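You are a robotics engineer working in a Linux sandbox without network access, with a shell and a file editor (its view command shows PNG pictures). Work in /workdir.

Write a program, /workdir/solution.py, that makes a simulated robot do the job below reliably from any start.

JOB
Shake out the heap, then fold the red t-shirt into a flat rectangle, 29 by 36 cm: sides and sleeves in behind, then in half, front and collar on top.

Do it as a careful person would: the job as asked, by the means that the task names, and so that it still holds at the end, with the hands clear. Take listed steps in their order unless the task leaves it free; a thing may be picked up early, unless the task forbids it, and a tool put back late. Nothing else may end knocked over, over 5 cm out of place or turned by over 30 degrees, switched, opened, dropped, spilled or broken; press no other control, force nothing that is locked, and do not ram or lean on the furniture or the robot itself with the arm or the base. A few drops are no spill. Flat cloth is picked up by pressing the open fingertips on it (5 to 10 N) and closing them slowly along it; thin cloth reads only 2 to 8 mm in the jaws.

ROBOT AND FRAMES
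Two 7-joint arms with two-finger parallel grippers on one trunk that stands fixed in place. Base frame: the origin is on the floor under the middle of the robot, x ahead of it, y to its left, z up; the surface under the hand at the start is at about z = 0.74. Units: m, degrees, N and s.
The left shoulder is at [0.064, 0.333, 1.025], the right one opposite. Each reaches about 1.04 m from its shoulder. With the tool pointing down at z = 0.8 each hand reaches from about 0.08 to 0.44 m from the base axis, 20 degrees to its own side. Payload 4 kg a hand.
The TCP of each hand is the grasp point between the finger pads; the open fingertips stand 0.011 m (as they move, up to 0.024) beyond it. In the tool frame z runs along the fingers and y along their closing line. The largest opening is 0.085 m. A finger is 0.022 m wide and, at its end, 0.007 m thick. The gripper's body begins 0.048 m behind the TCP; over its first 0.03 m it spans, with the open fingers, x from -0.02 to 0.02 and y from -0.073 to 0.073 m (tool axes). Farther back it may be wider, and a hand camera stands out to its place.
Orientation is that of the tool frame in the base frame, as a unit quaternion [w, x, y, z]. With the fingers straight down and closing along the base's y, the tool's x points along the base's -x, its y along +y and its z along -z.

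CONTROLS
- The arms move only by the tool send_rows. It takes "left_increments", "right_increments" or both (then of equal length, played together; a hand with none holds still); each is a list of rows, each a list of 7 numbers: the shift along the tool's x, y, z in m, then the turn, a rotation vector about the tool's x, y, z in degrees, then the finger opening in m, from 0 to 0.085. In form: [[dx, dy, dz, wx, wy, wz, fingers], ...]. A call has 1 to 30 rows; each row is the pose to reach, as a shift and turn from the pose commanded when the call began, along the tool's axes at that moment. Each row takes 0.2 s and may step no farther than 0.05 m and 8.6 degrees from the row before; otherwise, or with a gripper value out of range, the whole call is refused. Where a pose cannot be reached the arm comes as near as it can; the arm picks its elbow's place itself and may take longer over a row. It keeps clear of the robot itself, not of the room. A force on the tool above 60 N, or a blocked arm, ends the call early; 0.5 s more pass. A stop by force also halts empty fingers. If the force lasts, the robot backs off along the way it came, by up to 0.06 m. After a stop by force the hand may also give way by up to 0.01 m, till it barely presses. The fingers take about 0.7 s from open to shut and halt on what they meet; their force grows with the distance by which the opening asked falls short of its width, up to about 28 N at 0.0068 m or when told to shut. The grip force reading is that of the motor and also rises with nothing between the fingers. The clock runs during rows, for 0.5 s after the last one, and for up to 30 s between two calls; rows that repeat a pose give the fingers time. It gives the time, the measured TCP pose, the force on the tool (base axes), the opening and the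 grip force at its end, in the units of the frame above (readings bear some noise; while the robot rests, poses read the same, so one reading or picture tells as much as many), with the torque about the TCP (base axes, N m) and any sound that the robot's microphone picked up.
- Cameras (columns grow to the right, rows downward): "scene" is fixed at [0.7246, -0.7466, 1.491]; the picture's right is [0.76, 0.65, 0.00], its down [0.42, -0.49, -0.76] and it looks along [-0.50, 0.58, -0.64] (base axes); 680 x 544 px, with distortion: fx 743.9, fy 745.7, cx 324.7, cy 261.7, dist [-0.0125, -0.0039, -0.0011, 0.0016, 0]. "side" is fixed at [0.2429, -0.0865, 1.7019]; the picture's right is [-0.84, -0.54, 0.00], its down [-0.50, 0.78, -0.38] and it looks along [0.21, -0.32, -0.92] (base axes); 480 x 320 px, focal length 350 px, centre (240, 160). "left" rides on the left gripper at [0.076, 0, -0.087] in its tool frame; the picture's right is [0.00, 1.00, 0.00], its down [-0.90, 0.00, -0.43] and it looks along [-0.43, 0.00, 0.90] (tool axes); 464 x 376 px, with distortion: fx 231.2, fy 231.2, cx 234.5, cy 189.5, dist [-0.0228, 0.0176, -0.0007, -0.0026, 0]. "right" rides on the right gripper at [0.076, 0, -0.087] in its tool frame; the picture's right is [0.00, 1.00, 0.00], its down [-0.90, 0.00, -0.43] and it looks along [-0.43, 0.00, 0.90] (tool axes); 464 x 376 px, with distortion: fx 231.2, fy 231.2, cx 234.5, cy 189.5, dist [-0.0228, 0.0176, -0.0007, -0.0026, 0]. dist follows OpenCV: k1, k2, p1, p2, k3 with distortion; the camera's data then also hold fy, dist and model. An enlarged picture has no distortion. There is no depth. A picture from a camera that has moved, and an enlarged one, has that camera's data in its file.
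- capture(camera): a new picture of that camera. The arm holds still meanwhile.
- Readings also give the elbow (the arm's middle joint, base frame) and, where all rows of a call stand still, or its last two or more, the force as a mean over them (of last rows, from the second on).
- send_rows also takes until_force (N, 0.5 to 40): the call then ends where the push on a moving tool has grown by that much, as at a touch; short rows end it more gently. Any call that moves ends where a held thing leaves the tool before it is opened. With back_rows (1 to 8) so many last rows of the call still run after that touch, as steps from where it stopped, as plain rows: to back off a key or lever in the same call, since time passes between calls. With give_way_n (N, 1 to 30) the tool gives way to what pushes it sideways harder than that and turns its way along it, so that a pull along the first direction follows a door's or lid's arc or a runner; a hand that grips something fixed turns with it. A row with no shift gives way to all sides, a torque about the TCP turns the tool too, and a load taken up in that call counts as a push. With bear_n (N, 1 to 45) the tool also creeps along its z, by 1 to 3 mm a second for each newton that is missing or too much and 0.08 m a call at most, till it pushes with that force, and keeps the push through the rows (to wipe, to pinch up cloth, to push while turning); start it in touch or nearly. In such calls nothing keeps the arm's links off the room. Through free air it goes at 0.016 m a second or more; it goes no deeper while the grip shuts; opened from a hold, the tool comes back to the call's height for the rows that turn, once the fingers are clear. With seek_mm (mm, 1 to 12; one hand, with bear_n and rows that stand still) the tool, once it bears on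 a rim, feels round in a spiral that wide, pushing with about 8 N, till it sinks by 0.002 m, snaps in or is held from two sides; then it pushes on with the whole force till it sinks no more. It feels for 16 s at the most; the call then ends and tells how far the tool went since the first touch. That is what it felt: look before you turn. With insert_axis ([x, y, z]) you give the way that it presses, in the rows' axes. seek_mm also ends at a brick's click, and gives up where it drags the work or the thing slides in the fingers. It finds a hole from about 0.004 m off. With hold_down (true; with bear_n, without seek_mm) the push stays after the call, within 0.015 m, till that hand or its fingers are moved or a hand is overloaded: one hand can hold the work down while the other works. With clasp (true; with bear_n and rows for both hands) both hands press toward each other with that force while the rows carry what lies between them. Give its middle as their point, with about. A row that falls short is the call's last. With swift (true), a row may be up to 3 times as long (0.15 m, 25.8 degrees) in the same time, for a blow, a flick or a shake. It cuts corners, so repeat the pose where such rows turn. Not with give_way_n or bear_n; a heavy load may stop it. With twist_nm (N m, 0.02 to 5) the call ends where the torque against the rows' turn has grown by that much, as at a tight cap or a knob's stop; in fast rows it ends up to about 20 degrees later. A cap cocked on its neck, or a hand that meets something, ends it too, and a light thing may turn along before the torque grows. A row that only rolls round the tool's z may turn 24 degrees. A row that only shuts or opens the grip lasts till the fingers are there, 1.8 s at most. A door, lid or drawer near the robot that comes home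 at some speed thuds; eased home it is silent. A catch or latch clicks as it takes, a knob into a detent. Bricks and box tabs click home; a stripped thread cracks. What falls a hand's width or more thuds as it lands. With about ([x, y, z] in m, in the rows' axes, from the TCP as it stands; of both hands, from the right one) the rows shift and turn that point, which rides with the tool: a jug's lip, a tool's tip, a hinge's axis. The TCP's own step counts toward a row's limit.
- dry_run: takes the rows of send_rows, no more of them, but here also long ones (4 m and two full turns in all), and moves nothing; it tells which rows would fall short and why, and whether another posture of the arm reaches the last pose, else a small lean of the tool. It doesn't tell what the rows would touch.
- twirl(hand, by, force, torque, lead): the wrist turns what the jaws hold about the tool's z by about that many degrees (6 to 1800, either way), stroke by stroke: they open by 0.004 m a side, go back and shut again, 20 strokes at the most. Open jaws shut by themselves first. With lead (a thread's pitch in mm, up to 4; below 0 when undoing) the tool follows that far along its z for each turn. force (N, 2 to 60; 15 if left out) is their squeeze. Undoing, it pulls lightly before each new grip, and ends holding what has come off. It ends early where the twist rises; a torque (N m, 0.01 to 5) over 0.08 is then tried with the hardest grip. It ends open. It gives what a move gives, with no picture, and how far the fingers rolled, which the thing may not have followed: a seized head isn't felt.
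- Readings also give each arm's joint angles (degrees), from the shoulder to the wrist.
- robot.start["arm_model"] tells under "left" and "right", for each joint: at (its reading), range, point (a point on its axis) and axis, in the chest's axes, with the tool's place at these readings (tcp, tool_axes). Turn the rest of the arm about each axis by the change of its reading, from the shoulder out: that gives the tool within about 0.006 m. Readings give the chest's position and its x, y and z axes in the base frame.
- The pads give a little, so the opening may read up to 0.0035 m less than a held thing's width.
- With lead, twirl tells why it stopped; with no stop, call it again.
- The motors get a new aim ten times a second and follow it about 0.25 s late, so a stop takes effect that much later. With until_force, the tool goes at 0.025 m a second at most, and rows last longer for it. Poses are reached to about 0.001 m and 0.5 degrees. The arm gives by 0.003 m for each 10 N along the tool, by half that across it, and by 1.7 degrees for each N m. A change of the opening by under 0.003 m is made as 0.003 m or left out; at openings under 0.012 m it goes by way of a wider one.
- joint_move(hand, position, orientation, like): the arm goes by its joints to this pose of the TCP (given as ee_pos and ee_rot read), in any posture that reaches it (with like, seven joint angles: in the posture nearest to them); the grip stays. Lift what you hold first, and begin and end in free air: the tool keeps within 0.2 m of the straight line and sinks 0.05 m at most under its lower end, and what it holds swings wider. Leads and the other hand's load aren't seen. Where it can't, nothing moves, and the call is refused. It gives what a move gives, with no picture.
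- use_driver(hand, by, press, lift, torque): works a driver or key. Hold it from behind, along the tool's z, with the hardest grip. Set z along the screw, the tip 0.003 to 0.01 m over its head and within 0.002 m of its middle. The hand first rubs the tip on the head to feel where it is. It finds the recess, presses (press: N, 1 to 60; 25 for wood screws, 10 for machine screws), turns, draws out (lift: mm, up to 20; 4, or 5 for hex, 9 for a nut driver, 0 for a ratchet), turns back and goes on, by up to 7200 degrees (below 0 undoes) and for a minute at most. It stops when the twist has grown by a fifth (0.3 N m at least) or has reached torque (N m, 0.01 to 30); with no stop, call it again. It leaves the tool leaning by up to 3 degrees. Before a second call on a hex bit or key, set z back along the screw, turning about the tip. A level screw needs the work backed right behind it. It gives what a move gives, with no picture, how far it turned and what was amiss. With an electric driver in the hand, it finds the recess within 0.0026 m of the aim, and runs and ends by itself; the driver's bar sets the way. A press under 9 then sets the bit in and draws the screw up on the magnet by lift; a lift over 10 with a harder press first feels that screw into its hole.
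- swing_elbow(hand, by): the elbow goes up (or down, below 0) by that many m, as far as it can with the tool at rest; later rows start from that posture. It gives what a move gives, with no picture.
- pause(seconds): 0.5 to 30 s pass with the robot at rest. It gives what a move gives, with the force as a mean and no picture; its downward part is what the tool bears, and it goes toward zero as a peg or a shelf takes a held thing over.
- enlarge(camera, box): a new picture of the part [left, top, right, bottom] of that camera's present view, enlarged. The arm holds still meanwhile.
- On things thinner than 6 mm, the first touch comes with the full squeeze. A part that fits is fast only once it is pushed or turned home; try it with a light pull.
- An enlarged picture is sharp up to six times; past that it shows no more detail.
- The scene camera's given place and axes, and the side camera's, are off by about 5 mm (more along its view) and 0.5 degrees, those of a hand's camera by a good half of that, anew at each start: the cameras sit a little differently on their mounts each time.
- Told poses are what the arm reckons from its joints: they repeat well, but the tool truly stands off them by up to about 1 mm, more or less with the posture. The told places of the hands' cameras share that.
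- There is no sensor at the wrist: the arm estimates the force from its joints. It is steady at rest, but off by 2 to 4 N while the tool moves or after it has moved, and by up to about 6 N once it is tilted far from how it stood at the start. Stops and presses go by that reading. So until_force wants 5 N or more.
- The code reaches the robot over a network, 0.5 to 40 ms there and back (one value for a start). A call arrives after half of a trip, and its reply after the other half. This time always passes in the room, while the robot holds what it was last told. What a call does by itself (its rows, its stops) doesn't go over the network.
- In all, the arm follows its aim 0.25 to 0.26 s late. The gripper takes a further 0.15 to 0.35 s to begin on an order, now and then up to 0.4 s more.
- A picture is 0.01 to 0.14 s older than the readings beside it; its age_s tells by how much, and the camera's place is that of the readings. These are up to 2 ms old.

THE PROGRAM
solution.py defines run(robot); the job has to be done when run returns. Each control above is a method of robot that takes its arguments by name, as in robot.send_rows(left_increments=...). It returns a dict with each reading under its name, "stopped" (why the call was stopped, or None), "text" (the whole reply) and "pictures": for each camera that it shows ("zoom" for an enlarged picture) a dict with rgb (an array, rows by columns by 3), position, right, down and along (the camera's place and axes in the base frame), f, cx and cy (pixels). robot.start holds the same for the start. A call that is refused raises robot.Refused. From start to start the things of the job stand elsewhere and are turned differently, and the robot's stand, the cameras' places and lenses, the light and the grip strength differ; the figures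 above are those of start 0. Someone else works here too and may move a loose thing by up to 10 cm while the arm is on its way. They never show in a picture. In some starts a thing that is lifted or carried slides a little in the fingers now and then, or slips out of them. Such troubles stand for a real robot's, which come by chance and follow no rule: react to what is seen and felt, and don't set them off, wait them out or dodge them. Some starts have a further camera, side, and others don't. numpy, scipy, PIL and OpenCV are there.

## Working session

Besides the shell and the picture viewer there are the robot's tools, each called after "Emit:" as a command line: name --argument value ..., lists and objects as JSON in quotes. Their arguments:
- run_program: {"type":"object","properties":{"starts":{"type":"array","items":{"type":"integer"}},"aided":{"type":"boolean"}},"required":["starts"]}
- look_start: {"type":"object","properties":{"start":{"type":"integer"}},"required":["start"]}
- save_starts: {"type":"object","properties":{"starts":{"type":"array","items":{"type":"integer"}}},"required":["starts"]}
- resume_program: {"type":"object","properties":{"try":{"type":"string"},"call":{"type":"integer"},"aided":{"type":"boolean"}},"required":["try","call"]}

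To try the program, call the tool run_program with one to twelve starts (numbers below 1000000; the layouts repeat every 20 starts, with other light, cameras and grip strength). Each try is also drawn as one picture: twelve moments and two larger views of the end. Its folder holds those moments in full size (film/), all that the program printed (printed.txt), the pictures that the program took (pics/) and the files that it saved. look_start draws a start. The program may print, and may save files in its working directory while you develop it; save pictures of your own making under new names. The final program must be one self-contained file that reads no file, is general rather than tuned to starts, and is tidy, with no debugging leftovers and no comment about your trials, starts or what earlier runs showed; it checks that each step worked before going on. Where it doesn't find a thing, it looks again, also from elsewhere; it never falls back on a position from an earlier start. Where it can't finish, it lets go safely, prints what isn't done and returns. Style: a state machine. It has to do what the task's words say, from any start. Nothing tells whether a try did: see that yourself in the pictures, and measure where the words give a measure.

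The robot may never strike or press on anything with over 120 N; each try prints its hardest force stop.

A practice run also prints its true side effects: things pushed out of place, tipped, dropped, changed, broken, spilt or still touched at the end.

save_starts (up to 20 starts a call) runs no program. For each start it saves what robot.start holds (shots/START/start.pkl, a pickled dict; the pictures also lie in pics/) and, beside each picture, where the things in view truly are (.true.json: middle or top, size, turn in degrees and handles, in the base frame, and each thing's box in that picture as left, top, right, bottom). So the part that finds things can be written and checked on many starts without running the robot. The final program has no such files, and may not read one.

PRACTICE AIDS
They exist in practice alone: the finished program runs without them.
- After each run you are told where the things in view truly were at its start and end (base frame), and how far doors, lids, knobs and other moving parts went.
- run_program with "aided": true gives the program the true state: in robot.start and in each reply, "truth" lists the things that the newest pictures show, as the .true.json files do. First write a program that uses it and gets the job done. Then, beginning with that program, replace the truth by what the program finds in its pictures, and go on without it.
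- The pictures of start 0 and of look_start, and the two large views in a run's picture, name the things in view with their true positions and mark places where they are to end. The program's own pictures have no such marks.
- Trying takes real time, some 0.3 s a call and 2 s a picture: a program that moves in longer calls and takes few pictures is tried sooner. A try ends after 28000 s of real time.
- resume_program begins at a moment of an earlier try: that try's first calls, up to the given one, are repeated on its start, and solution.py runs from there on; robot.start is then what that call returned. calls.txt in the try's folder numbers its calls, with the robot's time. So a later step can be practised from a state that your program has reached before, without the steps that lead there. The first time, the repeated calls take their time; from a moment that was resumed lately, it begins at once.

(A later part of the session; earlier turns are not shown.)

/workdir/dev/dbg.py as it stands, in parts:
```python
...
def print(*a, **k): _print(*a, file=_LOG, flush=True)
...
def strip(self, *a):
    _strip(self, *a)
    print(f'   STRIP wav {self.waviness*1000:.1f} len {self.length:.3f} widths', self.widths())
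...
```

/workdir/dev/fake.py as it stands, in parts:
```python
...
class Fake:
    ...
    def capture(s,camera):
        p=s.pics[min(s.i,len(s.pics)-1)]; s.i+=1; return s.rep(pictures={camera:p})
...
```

```bash
cd /workdir; python3 - <<'E'
import re,glob,collections
import numpy as np
first=collections.Counter(); tot=collections.Counter(); ex=[]
for f in sorted(glob.glob('runs/01[6-9]_*/log.txt')+glob.glob('runs/023_*/log.txt')):
    st=''; prev={}; 
    for l in open(f):
        if l.startswith('STATE'): st=l.split()[1]
        if not l.startswith('#'): continue
        who=l.split()[1].split('/')[0]
        for h,pos,q in re.findall(r'\|([lr]) (\[[^]]*\]) F\S+ o\S+ q\[([^]]*)\]',l):
            q=np.array(q.split(','),int); w=abs(q[0])>80 or abs(q[2])>80
            z=float(pos.strip('[]').split()[2]); y=float(pos.strip('[]').split()[1])
            key=(st,who,h,round(z,1)); tot[key]+=1
            if w and not (h in prev and prev[h][0]): first[key]+=1; ex.append((f[5:17],key,prev.get(h,(0,0,0))[1:],q.tolist()))
            prev[h]=(w,who,q.tolist())
for k,n in first.most_common(): print(k,n,'of',tot[k])
for e in ex:
    if e[1][1]!='withdraw': print(e[0],e[1],e[2],'->',e[3])
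E
```

```text
('lay_by_tips', 'shake_and_lay', 'r', 1.0) 54 of 153
('survey', 'withdraw', 'r', 1.4) 31 of 231
('lay_by_side', 'shake_and_lay', 'r', 1.0) 30 of 105
('inspect', 'withdraw', 'r', 1.4) 18 of 59
('check_spread', 'withdraw', 'l', 1.4) 15 of 109
('pat_flat', 'withdraw', 'r', 1.4) 11 of 26
('lay_by_tips', 'shake_and_lay', 'r', 0.8) 10 of 89
('lay_by_tips', 'shake_and_lay', 'l', 1.0) 8 of 134
('survey', 'withdraw', 'l', 1.4) 6 of 200
('fold_in_half', 'pinch', 'r', 0.8) 5 of 86
('shake_out', 'shake_and_trail', 'r', 1.6) 4 of 95
('lay_by_side', 'shake_and_lay', 'l', 1.0) 3 of 73
('shake_out', 'pinch', 'r', 0.8) 2 of 218
('shake_out', 'shake_and_trail', 'r', 1.2) 2 of 120
('lay_by_side', 'shake_and_lay', 'l', 0.9) 2 of 6
('turn_over', 'pinch', 'r', 0.8) 1 of 96
('lay_by_shoulders', 'shake_and_lay', 'l', 1.0) 1 of 90
('lay_by_hem', 'shake_and_lay', 'l', 1.0) 1 of 5
('fold_second_side', 'pinch', 'r', 0.8) 1 of 78
('lay_by_side', 'shake_and_lay', 'r', 0.9) 1 of 12
('lay_by_tips', 'shake_and_lay', 'l', 0.8) 1 of 89
('shake_out', 'shake_and_trail', 'r', 0.8) 1 of 92
('lay_by_shoulders', 'shake_and_lay', 'r', 1.5) 1 of 67
016_start32/ ('shake_out', 'shake_and_trail', 'r', 1.6) ('shake_and_lay', [24, 41, 76, 102, -47, 71, 2]) -> [96, 18, 86, 41, -55, 49, 21]
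016_start32/ ('lay_by_side', 'shake_and_lay', 'r', 1.0) ('pinch', [44, 35, -2, 123, 3, 21, -50]) -> [-44, 40, -85, 98, 48, 75, 41]
016_start33/ ('lay_by_tips', 'shake_and_lay', 'r', 1.0) ('shake_and_trail', [-17, 44, 26, 96, -25, 46, 21]) -> [47, 31, 82, 101, -38, 70, -47]
016_start33/ ('lay_by_tips', 'shake_and_lay', 'r', 0.8) ('shake', [41, -29, 30, 97, 25, 50, -101]) -> [159, -74, 134, 38, 45, 78, -97]
016_start33/ ('lay_by_side', 'shake_and_lay', 'l', 1.0) ('pinch', [48, 42, -15, 107, 18, 33, -69]) -> [-39, 43, -88, 98, 51, 78, 34]
016_start34/ ('lay_by_tips', 'shake_and_lay', 'r', 1.0) ('shake_and_trail', [-13, 44, 32, 96, -30, 48, 25]) -> [45, 42, 95, 100, -50, 81, -34]
016_start37/ ('lay_by_tips', 'shake_and_lay', 'r', 1.0) ('shake_and_trail', [-16, 44, 28, 97, -26, 46, 22]) -> [49, 48, 102, 101, -54, 87, -33]
016_start38/ ('lay_by_tips', 'shake_and_lay', 'r', 1.0) ('shake_and_trail', [-1, 53, 57, 98, -51, 59, 42]) -> [49, 47, 101, 101, -53, 86, -33]
016_start39/ ('lay_by_tips', 'shake_and_lay', 'r', 1.0) ('shake_and_trail', [-17, 43, 26, 96, -25, 46, 21]) -> [48, 46, 100, 102, -53, 84, -32]
016_start39/ ('lay_by_tips', 'shake_and_lay', 'l', 1.0) ('shake_and_trail', [6, 37, 29, 111, -28, 38, 26]) -> [55, 46, 101, 101, -52, 84, -39]
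016_start40/ ('turn_over', 'pinch', 'r', 0.8) ('withdraw', [63, -7, 16, 56, 21, 105, -28]) -> [146, -59, 119, 107, 63, 57, 39]
016_start40/ ('lay_by_tips', 'shake_and_lay', 'r', 1.0) ('shake_and_trail', [-17, 43, 26, 98, -25, 46, 21]) -> [48, 46, 100, 101, -53, 85, -33]
016_start41/ ('lay_by_tips', 'shake_and_lay', 'r', 1.0) ('shake_and_trail', [-4, 49, 48, 98, -45, 54, 37]) -> [51, 49, 103, 101, -54, 87, -34]
016_start41/ ('lay_by_shoulders', 'shake_and_lay', 'l', 1.0) ('pinch', [37, 54, -34, 88, 36, 49, -61]) -> [-44, 43, -88, 98, 51, 78, 39]
016_start41/ ('lay_by_side', 'shake_and_lay', 'l', 1.0) ('shake_and_lay', [46, 52, -13, 72, 12, 57, -65]) -> [-30, 46, -89, 94, 54, 82, 27]
016_start42/ ('lay_by_tips', 'shake_and_lay', 'r', 1.0) ('shake_and_trail', [-14, 44, 32, 97, -30, 48, 26]) -> [45, 41, 94, 100, -49, 80, -34]
016_start42/ ('lay_by_tips', 'shake_and_lay', 'r', 0.8) ('shake', [39, -29, 30, 96, 23, 50, -99]) -> [160, -73, 137, 39, 42, 77, -96]
016_start42/ ('lay_by_side', 'shake_and_lay', 'r', 1.0) ('pinch', [46, 38, -4, 116, 6, 26, -61]) -> [-43, 45, -90, 98, 52, 79, 37]
016_start43/ ('lay_by_side', 'shake_and_lay', 'r', 1.0) ('pinch', [41, 34, -2, 126, 4, 19, -47]) -> [-43, 43, -88, 98, 50, 77, 38]
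016_start43/ ('fold_in_half', 'pinch', 'r', 0.8) ('withdraw', [-32, -9, -49, 53, -2, 103, -12]) -> [-102, -72, -132, 54, -40, 45, -16]
016_start44/ ('lay_by_tips', 'shake_and_lay', 'r', 1.0) ('shake_and_trail', [-12, 45, 35, 97, -32, 49, 28]) -> [47, 53, 107, 100, -58, 93, -29]
016_start44/ ('lay_by_side', 'shake_and_lay', 'l', 1.0) ('pinch', [51, 48, -17, 94, 20, 41, -80]) -> [-36, 51, -95, 96, 58, 86, 28]
016_start45/ ('lay_by_tips', 'shake_and_lay', 'r', 1.0) ('shake_and_trail', [-17, 43, 27, 96, -24, 47, 21]) -> [48, 47, 101, 101, -53, 85, -32]
016_start45/ ('lay_by_hem', 'shake_and_lay', 'l', 1.0) ('pinch', [42, 57, -21, 72, 22, 55, -40]) -> [-23, 41, -81, 93, 50, 78, 27]
016_start45/ ('lay_by_side', 'shake_and_lay', 'r', 1.0) ('pinch', [53, 41, -3, 107, 4, 32, -71]) -> [-43, 39, -84, 98, 47, 74, 42]
017_start46/ ('lay_by_tips', 'shake_and_lay', 'r', 1.0) ('shake_and_trail', [-12, 45, 34, 96, -32, 49, 27]) -> [48, 40, 92, 101, -47, 78, -38]
017_start46/ ('lay_by_side', 'shake_and_lay', 'r', 1.0) ('pinch', [51, 38, 4, 114, -5, 27, -63]) -> [-33, 39, -81, 96, 47, 75, 34]
017_start46/ ('lay_by_side', 'shake_and_lay', 'r', 1.0) ('pinch', [34, 35, -10, 126, 16, 20, -63]) -> [-31, 51, -95, 95, 59, 88, 23]
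017_start47/ ('lay_by_tips', 'shake_and_lay', 'r', 1.0) ('shake_and_trail', [-13, 44, 32, 96, -30, 48, 26]) -> [48, 53, 107, 101, -58, 92, -30]
017_start48/ ('lay_by_tips', 'shake_and_lay', 'r', 1.0) ('shake_and_trail', [-16, 43, 28, 96, -27, 47, 23]) -> [45, 38, 90, 100, -46, 76, -37]
017_start49/ ('lay_by_tips', 'shake_and_lay', 'r', 1.0) ('shake_and_trail', [-15, 43, 30, 97, -28, 47, 24]) -> [48, 31, 82, 101, -38, 69, -48]
017_start50/ ('lay_by_tips', 'shake_and_lay', 'r', 1.0) ('shake_and_trail', [-18, 43, 24, 96, -23, 46, 20]) -> [49, 45, 99, 101, -52, 83, -35]
017_start50/ ('lay_by_tips', 'shake_and_lay', 'l', 1.0) ('shake_and_trail', [15, 41, 43, 112, -41, 43, 38]) -> [53, 53, 107, 101, -58, 92, -35]
017_start52/ ('lay_by_side', 'shake_and_lay', 'r', 1.0) ('pinch', [32, 36, -10, 124, 16, 21, -64]) -> [-30, 53, -96, 95, 60, 89, 22]
017_start53/ ('lay_by_tips', 'shake_and_lay', 'r', 1.0) ('shake_and_trail', [-13, 44, 32, 98, -31, 47, 27]) -> [46, 42, 94, 100, -49, 81, -35]
017_start54/ ('lay_by_tips', 'shake_and_lay', 'r', 1.0) ('shake_and_trail', [-13, 44, 32, 97, -30, 47, 26]) -> [49, 33, 85, 102, -41, 71, -44]
017_start54/ ('lay_by_side', 'shake_and_lay', 'r', 1.0) ('pinch', [44, 36, -5, 121, 8, 23, -68]) -> [-32, 47, -91, 96, 56, 83, 26]
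017_start54/ ('fold_second_side', 'pinch', 'r', 0.8) ('withdraw', [62, -7, 16, 56, 20, 105, -28]) -> [149, -44, 133, 126, 59, 36, 30]
017_start56/ ('lay_by_tips', 'shake_and_lay', 'r', 1.0) ('shake_and_trail', [-16, 43, 28, 96, -26, 47, 22]) -> [50, 48, 103, 101, -54, 87, -34]
017_start56/ ('lay_by_tips', 'shake_and_lay', 'r', 1.0) ('shake_and_trail', [-8, 47, 41, 97, -38, 51, 33]) -> [47, 48, 102, 100, -54, 87, -31]
017_start57/ ('lay_by_tips', 'shake_and_lay', 'r', 1.0) ('shake_and_trail', [-11, 45, 36, 97, -34, 49, 28]) -> [51, 52, 106, 102, -57, 91, -31]
017_start57/ ('shake_out', 'pinch', 'r', 0.8) ('shake_and_trail', [69, -24, 16, 83, 27, 96, -36]) -> [156, -56, 120, 112, 63, 53, 30]
017_start57/ ('lay_by_tips', 'shake_and_lay', 'r', 1.0) ('shake_and_trail', [-9, 46, 39, 97, -37, 50, 31]) -> [47, 46, 99, 100, -52, 85, -33]
017_start57/ ('lay_by_tips', 'shake_and_lay', 'r', 0.8) ('shake', [36, -28, 26, 98, 24, 48, -103]) -> [162, -72, 138, 40, 40, 77, -98]
017_start57/ ('lay_by_side', 'shake_and_lay', 'r', 1.0) ('pinch', [40, 37, -3, 119, 4, 24, -57]) -> [-31, 45, -87, 95, 52, 81, 29]
018_start62/ ('lay_by_tips', 'shake_and_lay', 'r', 1.0) ('shake_and_trail', [-14, 44, 31, 97, -30, 47, 25]) -> [47, 51, 105, 101, -57, 90, -29]
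018_start63/ ('lay_by_tips', 'shake_and_lay', 'r', 1.0) ('shake_and_trail', [-11, 46, 36, 97, -34, 49, 29]) -> [47, 45, 98, 100, -52, 83, -34]
018_start64/ ('lay_by_tips', 'shake_and_lay', 'l', 1.0) ('shake_and_trail', [3, 37, 24, 110, -24, 38, 22]) -> [55, 42, 96, 101, -48, 79, -43]
018_start66/ ('lay_by_tips', 'shake_and_lay', 'r', 1.0) ('shake_and_trail', [-14, 44, 30, 97, -29, 47, 24]) -> [48, 34, 85, 101, -41, 72, -44]
018_start66/ ('lay_by_tips', 'shake_and_lay', 'r', 0.8) ('shake', [38, -28, 30, 96, 22, 49, -99]) -> [161, -73, 138, 37, 41, 78, -96]
018_start67/ ('lay_by_tips', 'shake_and_lay', 'r', 1.0) ('shake_and_trail', [-18, 43, 25, 96, -24, 46, 20]) -> [48, 45, 99, 101, -52, 84, -34]
018_start67/ ('lay_by_side', 'shake_and_lay', 'r', 0.9) ('pinch', [41, 36, -6, 122, 8, 22, -67]) -> [-31, 52, -85, 105, 63, 74, 20]
018_start68/ ('lay_by_tips', 'shake_and_lay', 'r', 0.8) ('shake', [42, -30, 30, 96, 25, 50, -101]) -> [160, -74, 134, 38, 45, 79, -97]
018_start69/ ('lay_by_tips', 'shake_and_lay', 'r', 1.0) ('shake_and_trail', [-16, 44, 28, 97, -28, 46, 24]) -> [45, 39, 92, 101, -47, 77, -36]
018_start69/ ('lay_by_tips', 'shake_and_lay', 'r', 0.8) ('shake', [39, -28, 30, 96, 23, 50, -100]) -> [160, -74, 136, 37, 42, 79, -95]
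018_start69/ ('lay_by_side', 'shake_and_lay', 'r', 1.0) ('pinch', [36, 38, -12, 117, 18, 26, -75]) -> [-30, 58, -96, 100, 66, 87, 17]
018_start70/ ('lay_by_tips', 'shake_and_lay', 'l', 1.0) ('shake_and_trail', [-2, 36, 16, 110, -16, 36, 16]) -> [54, 34, 87, 101, -41, 72, -49]
018_start71/ ('shake_out', 'shake_and_trail', 'r', 1.6) ('shake_and_lay', [25, 42, 77, 102, -48, 72, 3]) -> [96, 19, 89, 41, -58, 50, 22]
018_start71/ ('lay_by_tips', 'shake_and_lay', 'r', 1.0) ('shake_and_trail', [-11, 46, 37, 97, -36, 50, 30]) -> [48, 53, 107, 101, -58, 92, -30]
018_start72/ ('lay_by_tips', 'shake_and_lay', 'r', 1.0) ('shake_and_trail', [-16, 44, 28, 97, -27, 46, 23]) -> [46, 40, 92, 100, -47, 78, -36]
018_start72/ ('fold_in_half', 'pinch', 'r', 0.8) ('withdraw', [-32, -8, -49, 53, -1, 103, -11]) -> [-102, -72, -131, 53, -42, 46, -15]
018_start76/ ('shake_out', 'shake_and_trail', 'r', 1.2) ('release', [-3, 44, 52, 94, -38, 61, 33]) -> [36, 14, 120, 86, -19, 82, 20]
018_start76/ ('lay_by_side', 'shake_and_lay', 'l', 0.9) ('pinch', [54, 48, -7, 90, 8, 42, -68]) -> [-29, 58, -91, 103, 67, 82, 16]
018_start77/ ('shake_out', 'shake_and_trail', 'r', 1.6) ('shake_and_lay', [-10, -22, 2, 97, -14, 46, 107]) -> [-93, -22, -91, 38, -67, 53, 24]
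018_start77/ ('shake_out', 'pinch', 'r', 0.8) ('shake_and_trail', [-56, -29, -24, 82, -31, 98, 28]) -> [-129, -80, -104, 37, -73, 89, -54]
018_start77/ ('lay_by_tips', 'shake_and_lay', 'r', 1.0) ('shake_and_trail', [-19, 43, 22, 96, -22, 46, 18]) -> [52, 43, 97, 101, -50, 81, -38]
018_start77/ ('lay_by_tips', 'shake_and_lay', 'r', 1.0) ('shake_and_trail', [-16, 43, 28, 97, -26, 47, 22]) -> [46, 32, 83, 100, -40, 72, -44]
018_start77/ ('lay_by_side', 'shake_and_lay', 'l', 0.9) ('pinch', [41, 43, -18, 105, 22, 35, -57]) -> [-30, 58, -85, 106, 68, 75, 16]
019_start80/ ('lay_by_tips', 'shake_and_lay', 'r', 1.0) ('shake_and_trail', [-16, 44, 27, 97, -27, 46, 22]) -> [48, 31, 81, 101, -37, 69, -47]
019_start80/ ('lay_by_side', 'shake_and_lay', 'r', 1.0) ('pinch', [41, 36, 0, 121, 0, 22, -41]) -> [-42, 38, -82, 98, 46, 73, 42]
019_start82/ ('lay_by_tips', 'shake_and_lay', 'r', 1.0) ('shake_and_trail', [-15, 44, 29, 97, -29, 46, 24]) -> [47, 34, 86, 101, -42, 73, -43]
019_start82/ ('lay_by_tips', 'shake_and_lay', 'l', 1.0) ('shake_and_trail', [1, 36, 21, 111, -21, 37, 19]) -> [52, 38, 92, 102, -46, 76, -42]
019_start83/ ('lay_by_tips', 'shake_and_lay', 'r', 1.0) ('shake_and_trail', [-11, 46, 37, 97, -34, 50, 29]) -> [49, 52, 106, 101, -57, 91, -30]
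019_start83/ ('lay_by_side', 'shake_and_lay', 'r', 1.0) ('pinch', [41, 36, -6, 123, 9, 22, -56]) -> [-44, 45, -91, 98, 53, 80, 36]
019_start84/ ('lay_by_tips', 'shake_and_lay', 'r', 1.0) ('shake_and_trail', [-11, 46, 36, 96, -34, 50, 28]) -> [49, 40, 94, 101, -47, 78, -38]
019_start84/ ('lay_by_tips', 'shake_and_lay', 'r', 0.8) ('shake', [40, -29, 30, 96, 24, 49, -100]) -> [160, -73, 137, 38, 42, 78, -96]
019_start84/ ('lay_by_tips', 'shake_and_lay', 'r', 1.0) ('shake_and_trail', [-18, 43, 23, 96, -22, 45, 18]) -> [51, 43, 98, 102, -50, 81, -37]
019_start84/ ('shake_out', 'shake_and_trail', 'r', 1.2) ('release', [-1, 45, 55, 94, -40, 62, 34]) -> [36, 14, 119, 85, -18, 82, 20]
019_start84/ ('lay_by_side', 'shake_and_lay', 'r', 1.0) ('pinch', [39, 36, -3, 121, 4, 23, -44]) -> [-41, 44, -89, 97, 52, 79, 36]
019_start85/ ('lay_by_side', 'shake_and_lay', 'r', 1.0) ('pinch', [38, 34, -8, 129, 15, 18, -57]) -> [-43, 44, -89, 98, 51, 79, 37]
019_start86/ ('lay_by_tips', 'shake_and_lay', 'r', 1.0) ('shake_and_trail', [-14, 44, 32, 97, -30, 48, 26]) -> [47, 39, 92, 101, -46, 77, -37]
019_start86/ ('lay_by_side', 'shake_and_lay', 'r', 1.0) ('pinch', [38, 35, -7, 124, 12, 21, -56]) -> [-43, 41, -85, 98, 48, 76, 40]
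019_start87/ ('lay_by_tips', 'shake_and_lay', 'r', 1.0) ('shake_and_trail', [-16, 43, 28, 97, -26, 46, 23]) -> [45, 34, 84, 100, -41, 72, -43]
019_start87/ ('lay_by_side', 'shake_and_lay', 'r', 1.0) ('pinch', [34, 34, -6, 129, 11, 18, -47]) -> [-44, 40, -84, 98, 47, 74, 41]
019_start88/ ('lay_by_tips', 'shake_and_lay', 'r', 1.0) ('shake_and_trail', [-14, 44, 32, 97, -30, 48, 26]) -> [47, 39, 92, 101, -47, 77, -36]
019_start88/ ('lay_by_side', 'shake_and_lay', 'r', 1.0) ('pinch', [50, 36, 2, 120, -3, 24, -50]) -> [-43, 38, -81, 97, 44, 73, 44]
019_start88/ ('fold_in_half', 'pinch', 'r', 0.8) ('withdraw', [-31, -9, -49, 54, -1, 103, -12]) -> [-103, -71, -134, 56, -39, 43, -15]
019_start89/ ('lay_by_tips', 'shake_and_lay', 'r', 1.0) ('shake_and_trail', [-16, 43, 27, 98, -27, 46, 22]) -> [51, 48, 103, 101, -54, 87, -33]
019_start89/ ('lay_by_tips', 'shake_and_lay', 'l', 1.0) ('shake_and_trail', [11, 39, 36, 112, -34, 41, 32]) -> [51, 51, 106, 101, -57, 90, -33]
019_start90/ ('lay_by_tips', 'shake_and_lay', 'r', 1.0) ('shake_and_trail', [-19, 43, 23, 96, -22, 46, 19]) -> [49, 43, 97, 101, -50, 81, -36]
019_start90/ ('lay_by_side', 'shake_and_lay', 'r', 1.0) ('pinch', [42, 36, -7, 122, 11, 22, -61]) -> [-42, 48, -93, 97, 55, 83, 34]
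019_start91/ ('lay_by_tips', 'shake_and_lay', 'l', 1.0) ('shake_and_trail', [-3, 36, 16, 110, -16, 36, 15]) -> [56, 34, 87, 101, -41, 72, -51]
019_start91/ ('lay_by_tips', 'shake_and_lay', 'l', 0.8) ('shake', [46, -29, 26, 98, 34, 52, -114]) -> [163, -73, 135, 39, 44, 78, -100]
019_start91/ ('lay_by_side', 'shake_and_lay', 'r', 1.0) ('pinch', [33, 34, -6, 130, 10, 17, -43]) -> [-44, 40, -85, 98, 48, 75, 41]
023_start73/ ('lay_by_tips', 'shake_and_lay', 'r', 1.0) ('shake_and_trail', [-14, 44, 31, 97, -30, 47, 25]) -> [46, 40, 93, 101, -48, 79, -36]
023_start73/ ('lay_by_tips', 'shake_and_lay', 'r', 0.8) ('shake', [38, -28, 29, 96, 23, 49, -99]) -> [161, -73, 137, 37, 42, 78, -95]
023_start73/ ('lay_by_side', 'shake_and_lay', 'r', 1.0) ('pinch', [37, 36, -9, 122, 14, 23, -58]) -> [-42, 49, -95, 98, 57, 85, 32]
023_start74/ ('lay_by_tips', 'shake_and_lay', 'r', 1.0) ('shake_and_trail', [-18, 43, 25, 96, -23, 46, 20]) -> [50, 45, 99, 101, -52, 83, -35]
023_start74/ ('shake_out', 'shake_and_trail', 'r', 0.8) ('shake', [70, 11, 29, 39, -13, 42, 6]) -> [120, -48, 141, 97, 38, 49, -29]
023_start74/ ('lay_by_side', 'shake_and_lay', 'r', 1.0) ('pinch', [47, 38, -5, 116, 8, 26, -64]) -> [-44, 45, -90, 97, 52, 80, 37]
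023_start75/ ('lay_by_tips', 'shake_and_lay', 'r', 1.0) ('shake_and_trail', [-8, 47, 43, 96, -39, 52, 33]) -> [50, 48, 102, 102, -54, 86, -33]
023_start75/ ('lay_by_tips', 'shake_and_lay', 'r', 1.0) ('shake_and_trail', [-2, 51, 53, 98, -48, 57, 40]) -> [48, 44, 97, 101, -51, 82, -34]
023_start75/ ('lay_by_shoulders', 'shake_and_lay', 'r', 1.5) ('shake_and_lay', [54, 25, 34, 89, -11, 62, -109]) -> [85, 1, 27, 56, 47, 83, -136]
023_start75/ ('lay_by_side', 'shake_and_lay', 'r', 1.0) ('pinch', [34, 36, -17, 125, 27, 22, -76]) -> [-43, 55, -102, 98, 62, 91, 30]
023_start78/ ('lay_by_tips', 'shake_and_lay', 'l', 1.0) ('shake_and_trail', [1, 36, 22, 110, -21, 37, 20]) -> [56, 40, 93, 101, -46, 77, -45]
023_start78/ ('shake_out', 'shake_and_trail', 'r', 1.6) ('shake_and_lay', [-6, -21, 11, 97, -16, 47, 113]) -> [-94, -20, -96, 37, -63, 52, 22]
023_start78/ ('lay_by_side', 'shake_and_lay', 'r', 1.0) ('pinch', [35, 38, -14, 120, 21, 25, -68]) -> [-39, 56, -102, 97, 62, 92, 27]
023_start92/ ('lay_by_tips', 'shake_and_lay', 'r', 1.0) ('shake_and_trail', [-15, 43, 29, 98, -28, 47, 24]) -> [48, 50, 104, 101, -56, 88, -31]
023_start92/ ('lay_by_tips', 'shake_and_lay', 'r', 1.0) ('shake_and_trail', [-10, 46, 37, 98, -35, 49, 30]) -> [48, 52, 107, 101, -58, 91, -29]
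023_start92/ ('lay_by_tips', 'shake_and_lay', 'r', 1.0) ('shake_and_trail', [-15, 43, 29, 97, -27, 47, 23]) -> [50, 49, 103, 101, -55, 87, -33]
023_start92/ ('lay_by_tips', 'shake_and_lay', 'r', 1.0) ('shake_and_trail', [-10, 46, 38, 97, -36, 50, 30]) -> [47, 46, 100, 101, -53, 85, -31]
023_start92/ ('lay_by_side', 'shake_and_lay', 'r', 1.0) ('pinch', [38, 36, -5, 121, 8, 23, -51]) -> [-42, 44, -90, 98, 52, 79, 36]
023_start93/ ('lay_by_tips', 'shake_and_lay', 'r', 1.0) ('shake_and_trail', [-15, 44, 31, 97, -29, 48, 25]) -> [44, 41, 94, 100, -48, 80, -34]
023_start93/ ('lay_by_side', 'shake_and_lay', 'r', 1.0) ('pinch', [35, 34, -8, 128, 14, 19, -54]) -> [-43, 43, -88, 98, 51, 78, 38]
023_start94/ ('lay_by_side', 'shake_and_lay', 'r', 1.0) ('pinch', [44, 35, -2, 123, 2, 21, -48]) -> [-44, 42, -88, 98, 50, 76, 39]
023_start95/ ('lay_by_side', 'shake_and_lay', 'r', 1.0) ('pinch', [36, 36, -7, 122, 11, 23, -52]) -> [-42, 41, -85, 98, 48, 75, 39]
023_start96/ ('lay_by_tips', 'shake_and_lay', 'r', 1.0) ('shake_and_trail', [-14, 44, 31, 97, -29, 48, 25]) -> [47, 52, 106, 101, -57, 91, -29]
023_start96/ ('lay_by_tips', 'shake_and_lay', 'r', 0.8) ('shake', [41, -30, 31, 96, 25, 50, -100]) -> [160, -74, 135, 37, 44, 79, -96]
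023_start96/ ('lay_by_tips', 'shake_and_lay', 'r', 1.0) ('shake_and_trail', [-18, 43, 25, 96, -24, 46, 20]) -> [46, 32, 83, 101, -40, 71, -44]
023_start96/ ('lay_by_tips', 'shake_and_lay', 'r', 1.0) ('shake_and_trail', [-5, 48, 47, 98, -43, 54, 36]) -> [48, 50, 104, 101, -55, 89, -31]
023_start96/ ('lay_by_tips', 'shake_and_lay', 'r', 0.8) ('shake', [40, -29, 29, 97, 24, 50, -101]) -> [160, -74, 135, 38, 43, 78, -96]
023_start96/ ('fold_in_half', 'pinch', 'r', 0.8) ('withdraw', [-32, -9, -49, 54, -2, 103, -12]) -> [-104, -72, -132, 54, -42, 44, -13]
023_start97/ ('lay_by_side', 'shake_and_lay', 'r', 1.0) ('pinch', [32, 36, -18, 125, 27, 22, -73]) -> [-41, 56, -102, 98, 62, 92, 29]
023_start98/ ('lay_by_tips', 'shake_and_lay', 'r', 1.0) ('shake_and_trail', [-20, 43, 20, 96, -20, 45, 17]) -> [51, 41, 95, 101, -48, 79, -39]
023_start98/ ('lay_by_side', 'shake_and_lay', 'r', 1.0) ('pinch', [44, 34, 1, 127, -1, 18, -41]) -> [-43, 38, -82, 98, 46, 73, 42]
023_start99/ ('lay_by_tips', 'shake_and_lay', 'r', 1.0) ('shake_and_trail', [-4, 50, 50, 97, -45, 55, 38]) -> [48, 42, 96, 101, -49, 81, -37]
023_start99/ ('lay_by_side', 'shake_and_lay', 'r', 1.0) ('pinch', [38, 35, -5, 126, 8, 19, -50]) -> [-43, 40, -83, 98, 46, 74, 42]
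023_start99/ ('fold_in_half', 'pinch', 'r', 0.8) ('withdraw', [-31, -9, -50, 54, -1, 103, -12]) -> [-105, -74, -131, 47, -41, 48, -17]
```

```bash
cd /workdir; sed -n 83,95p runs/024_start105/calls.txt | tr '\n' ';'; cat > solution.py <<'E'
import cv2
def run(robot):
    print(robot.start['stopped']); print(robot.start['text'][:1500])
    for c in ('scene', 'side', 'left', 'right'):
        try:
            cv2.imwrite(f'now_{c}.jpg', robot.capture(camera=c)['pictures'][c]['rgb'][..., ::-1])
        except robot.Refused as e:
            print(e)
E
```

```text
83 232.6 s capture;84 232.6 s capture;85 235.5 s send_rows;86 238.8 s send_rows;87 242.1 s send_rows;88 245.6 s send_rows;89 249.6 s send_rows;90 252.0 s send_rows;91 254.7 s send_rows;92 256.0 s send_rows;93 259.1 s send_rows;94 259.1 s capture;95 259.2 s capture;
```

Emit:
resume_program --try "024_start105" --call 89

```text
start 105: the program ran to its end; ended at 250 s after 4 calls; force stops 1, the hardest at 60 N; side effects: work shirt is still touched; picture: runs/026_start105/film.png
truly, at the start (base frame, m): red work t-shirt middle [0.456, -0.173, 0.79], its own corners (two of the hem, then the upper outer ends) [[0.547, -0.215, 0.742], [0.515, -0.195, 0.742], [0.55, -0.086, 0.76], [0.538, -0.129, 0.743]], the middle of its top edge [0.399, -0.175, 0.829], 12% lying open
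truly, at the end (base frame, m): red work t-shirt middle [0.462, 0.05, 0.791], its own corners (two of the hem, then the upper outer ends) [[0.5, -0.259, 0.745], [0.47, 0.034, 0.753], [0.493, 0.323, 0.872], [0.539, -0.065, 0.741]], the middle of its top edge [0.555, 0.028, 0.785], 27% lying open
stopped in row 17 (left hand): the force on the tool passed its limit at 60 N (the readings are from after the stop); the commanded pose is now the measured one
t: 249.6
left_ee_pos: [0.47, 0.3262, 0.8993]
left_ee_rot: [0.048, 0.995, 0.026, 0.083]
left_force: [-1.0, -0.8, 0.7]
left_ft_torque: [0.17, -0.18, 0.01]
left_opening: 0.0043
left_gripper_force: 28.2
left_joint angles: [-2.4, 18.6, 2.3, 115.9, -11.3, 36.7, 10.1]
left_elbow: [0.194, 0.3409, 1.4229]
right_ee_pos: [0.3145, -0.326, 1.2839]
right_ee_rot: [0.007, 0.968, -0.037, 0.247]
right_force: [0.0, -2.3, 2.1]
right_ft_torque: [0.32, -0.01, 0.12]
right_opening: 0.0853
right_gripper_force: 0.2
right_joint angles: [-2.3, -23.9, -3.1, 86.1, 0.9, 89.3, -4.9]
right_elbow: [-0.1111, -0.328, 1.409]
left joints allow a turn about the tool's z of: [240.0, -240.0]
right joints allow a turn about the tool's z of: [230.0, -240.0]
chest position: [0.0001, -0.0001, 1.0247]
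chest axes: [[1.0, 0.0001, 0.0], [-0.0001, 1.0, 0.0001], [0.0, -0.0001, 1.0]]
stops so far: 1, the hardest at 60 N
stopped in row 17 (left hand): the force on the tool passed its limit at 60 N (the readings are from after the stop); the commanded pose is now the measured one
```

```bash
cd /workdir; cp dev/core_024.py solution.py; python3 - <<'E'
import cv2,numpy as np,glob
ims=[cv2.imread(f) for f in sorted(glob.glob('runs/026_start105/now_*.jpg'))]
cv2.imwrite('view/a.jpg',np.hstack([cv2.resize(i,(int(i.shape[1]*380/i.shape[0]),380)) for i in ims]))
E
```

```text
(no output)
```

View /workdir/view/a.jpg

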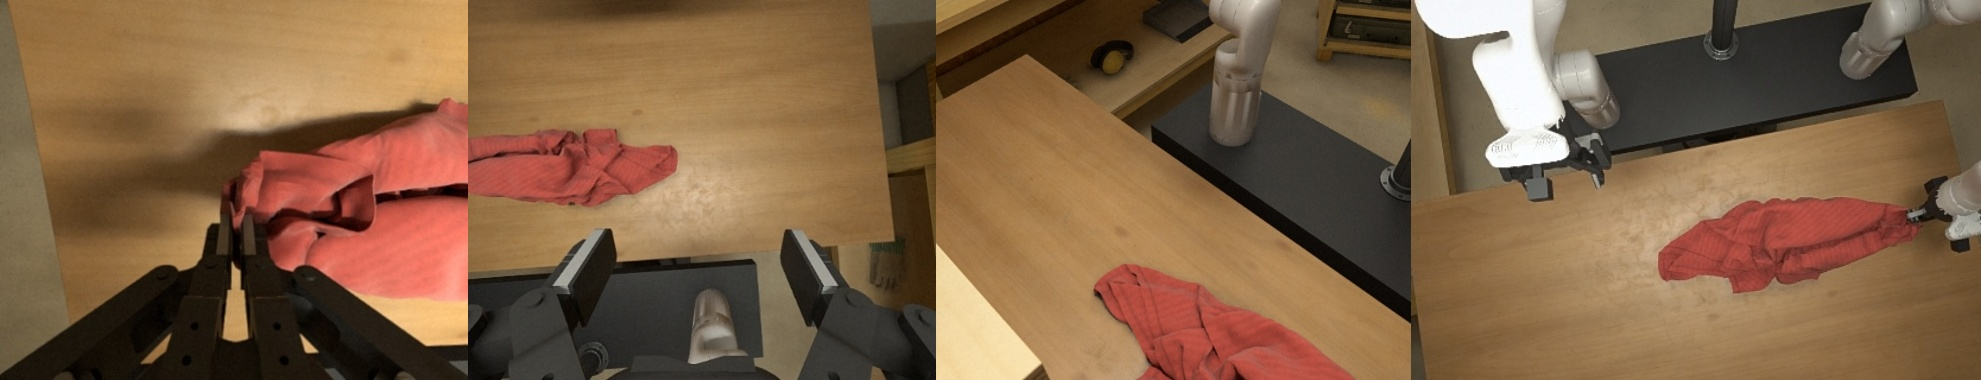

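```bash
cd /workdir && cmp solution.py dev/core_024.py && cmp solution.py dev/core.py && echo same && wc -l solution.py && ls runs | tail -20
```

```text
same
936 solution.py
023_start94
023_start95
023_start96
023_start97
023_start98
023_start99
024_start100
024_start101
024_start102
024_start103
024_start104
024_start105
024_start106
024_start107
024_start108
024_start109
024_start110
024_start111
025_start105
026_start105
```

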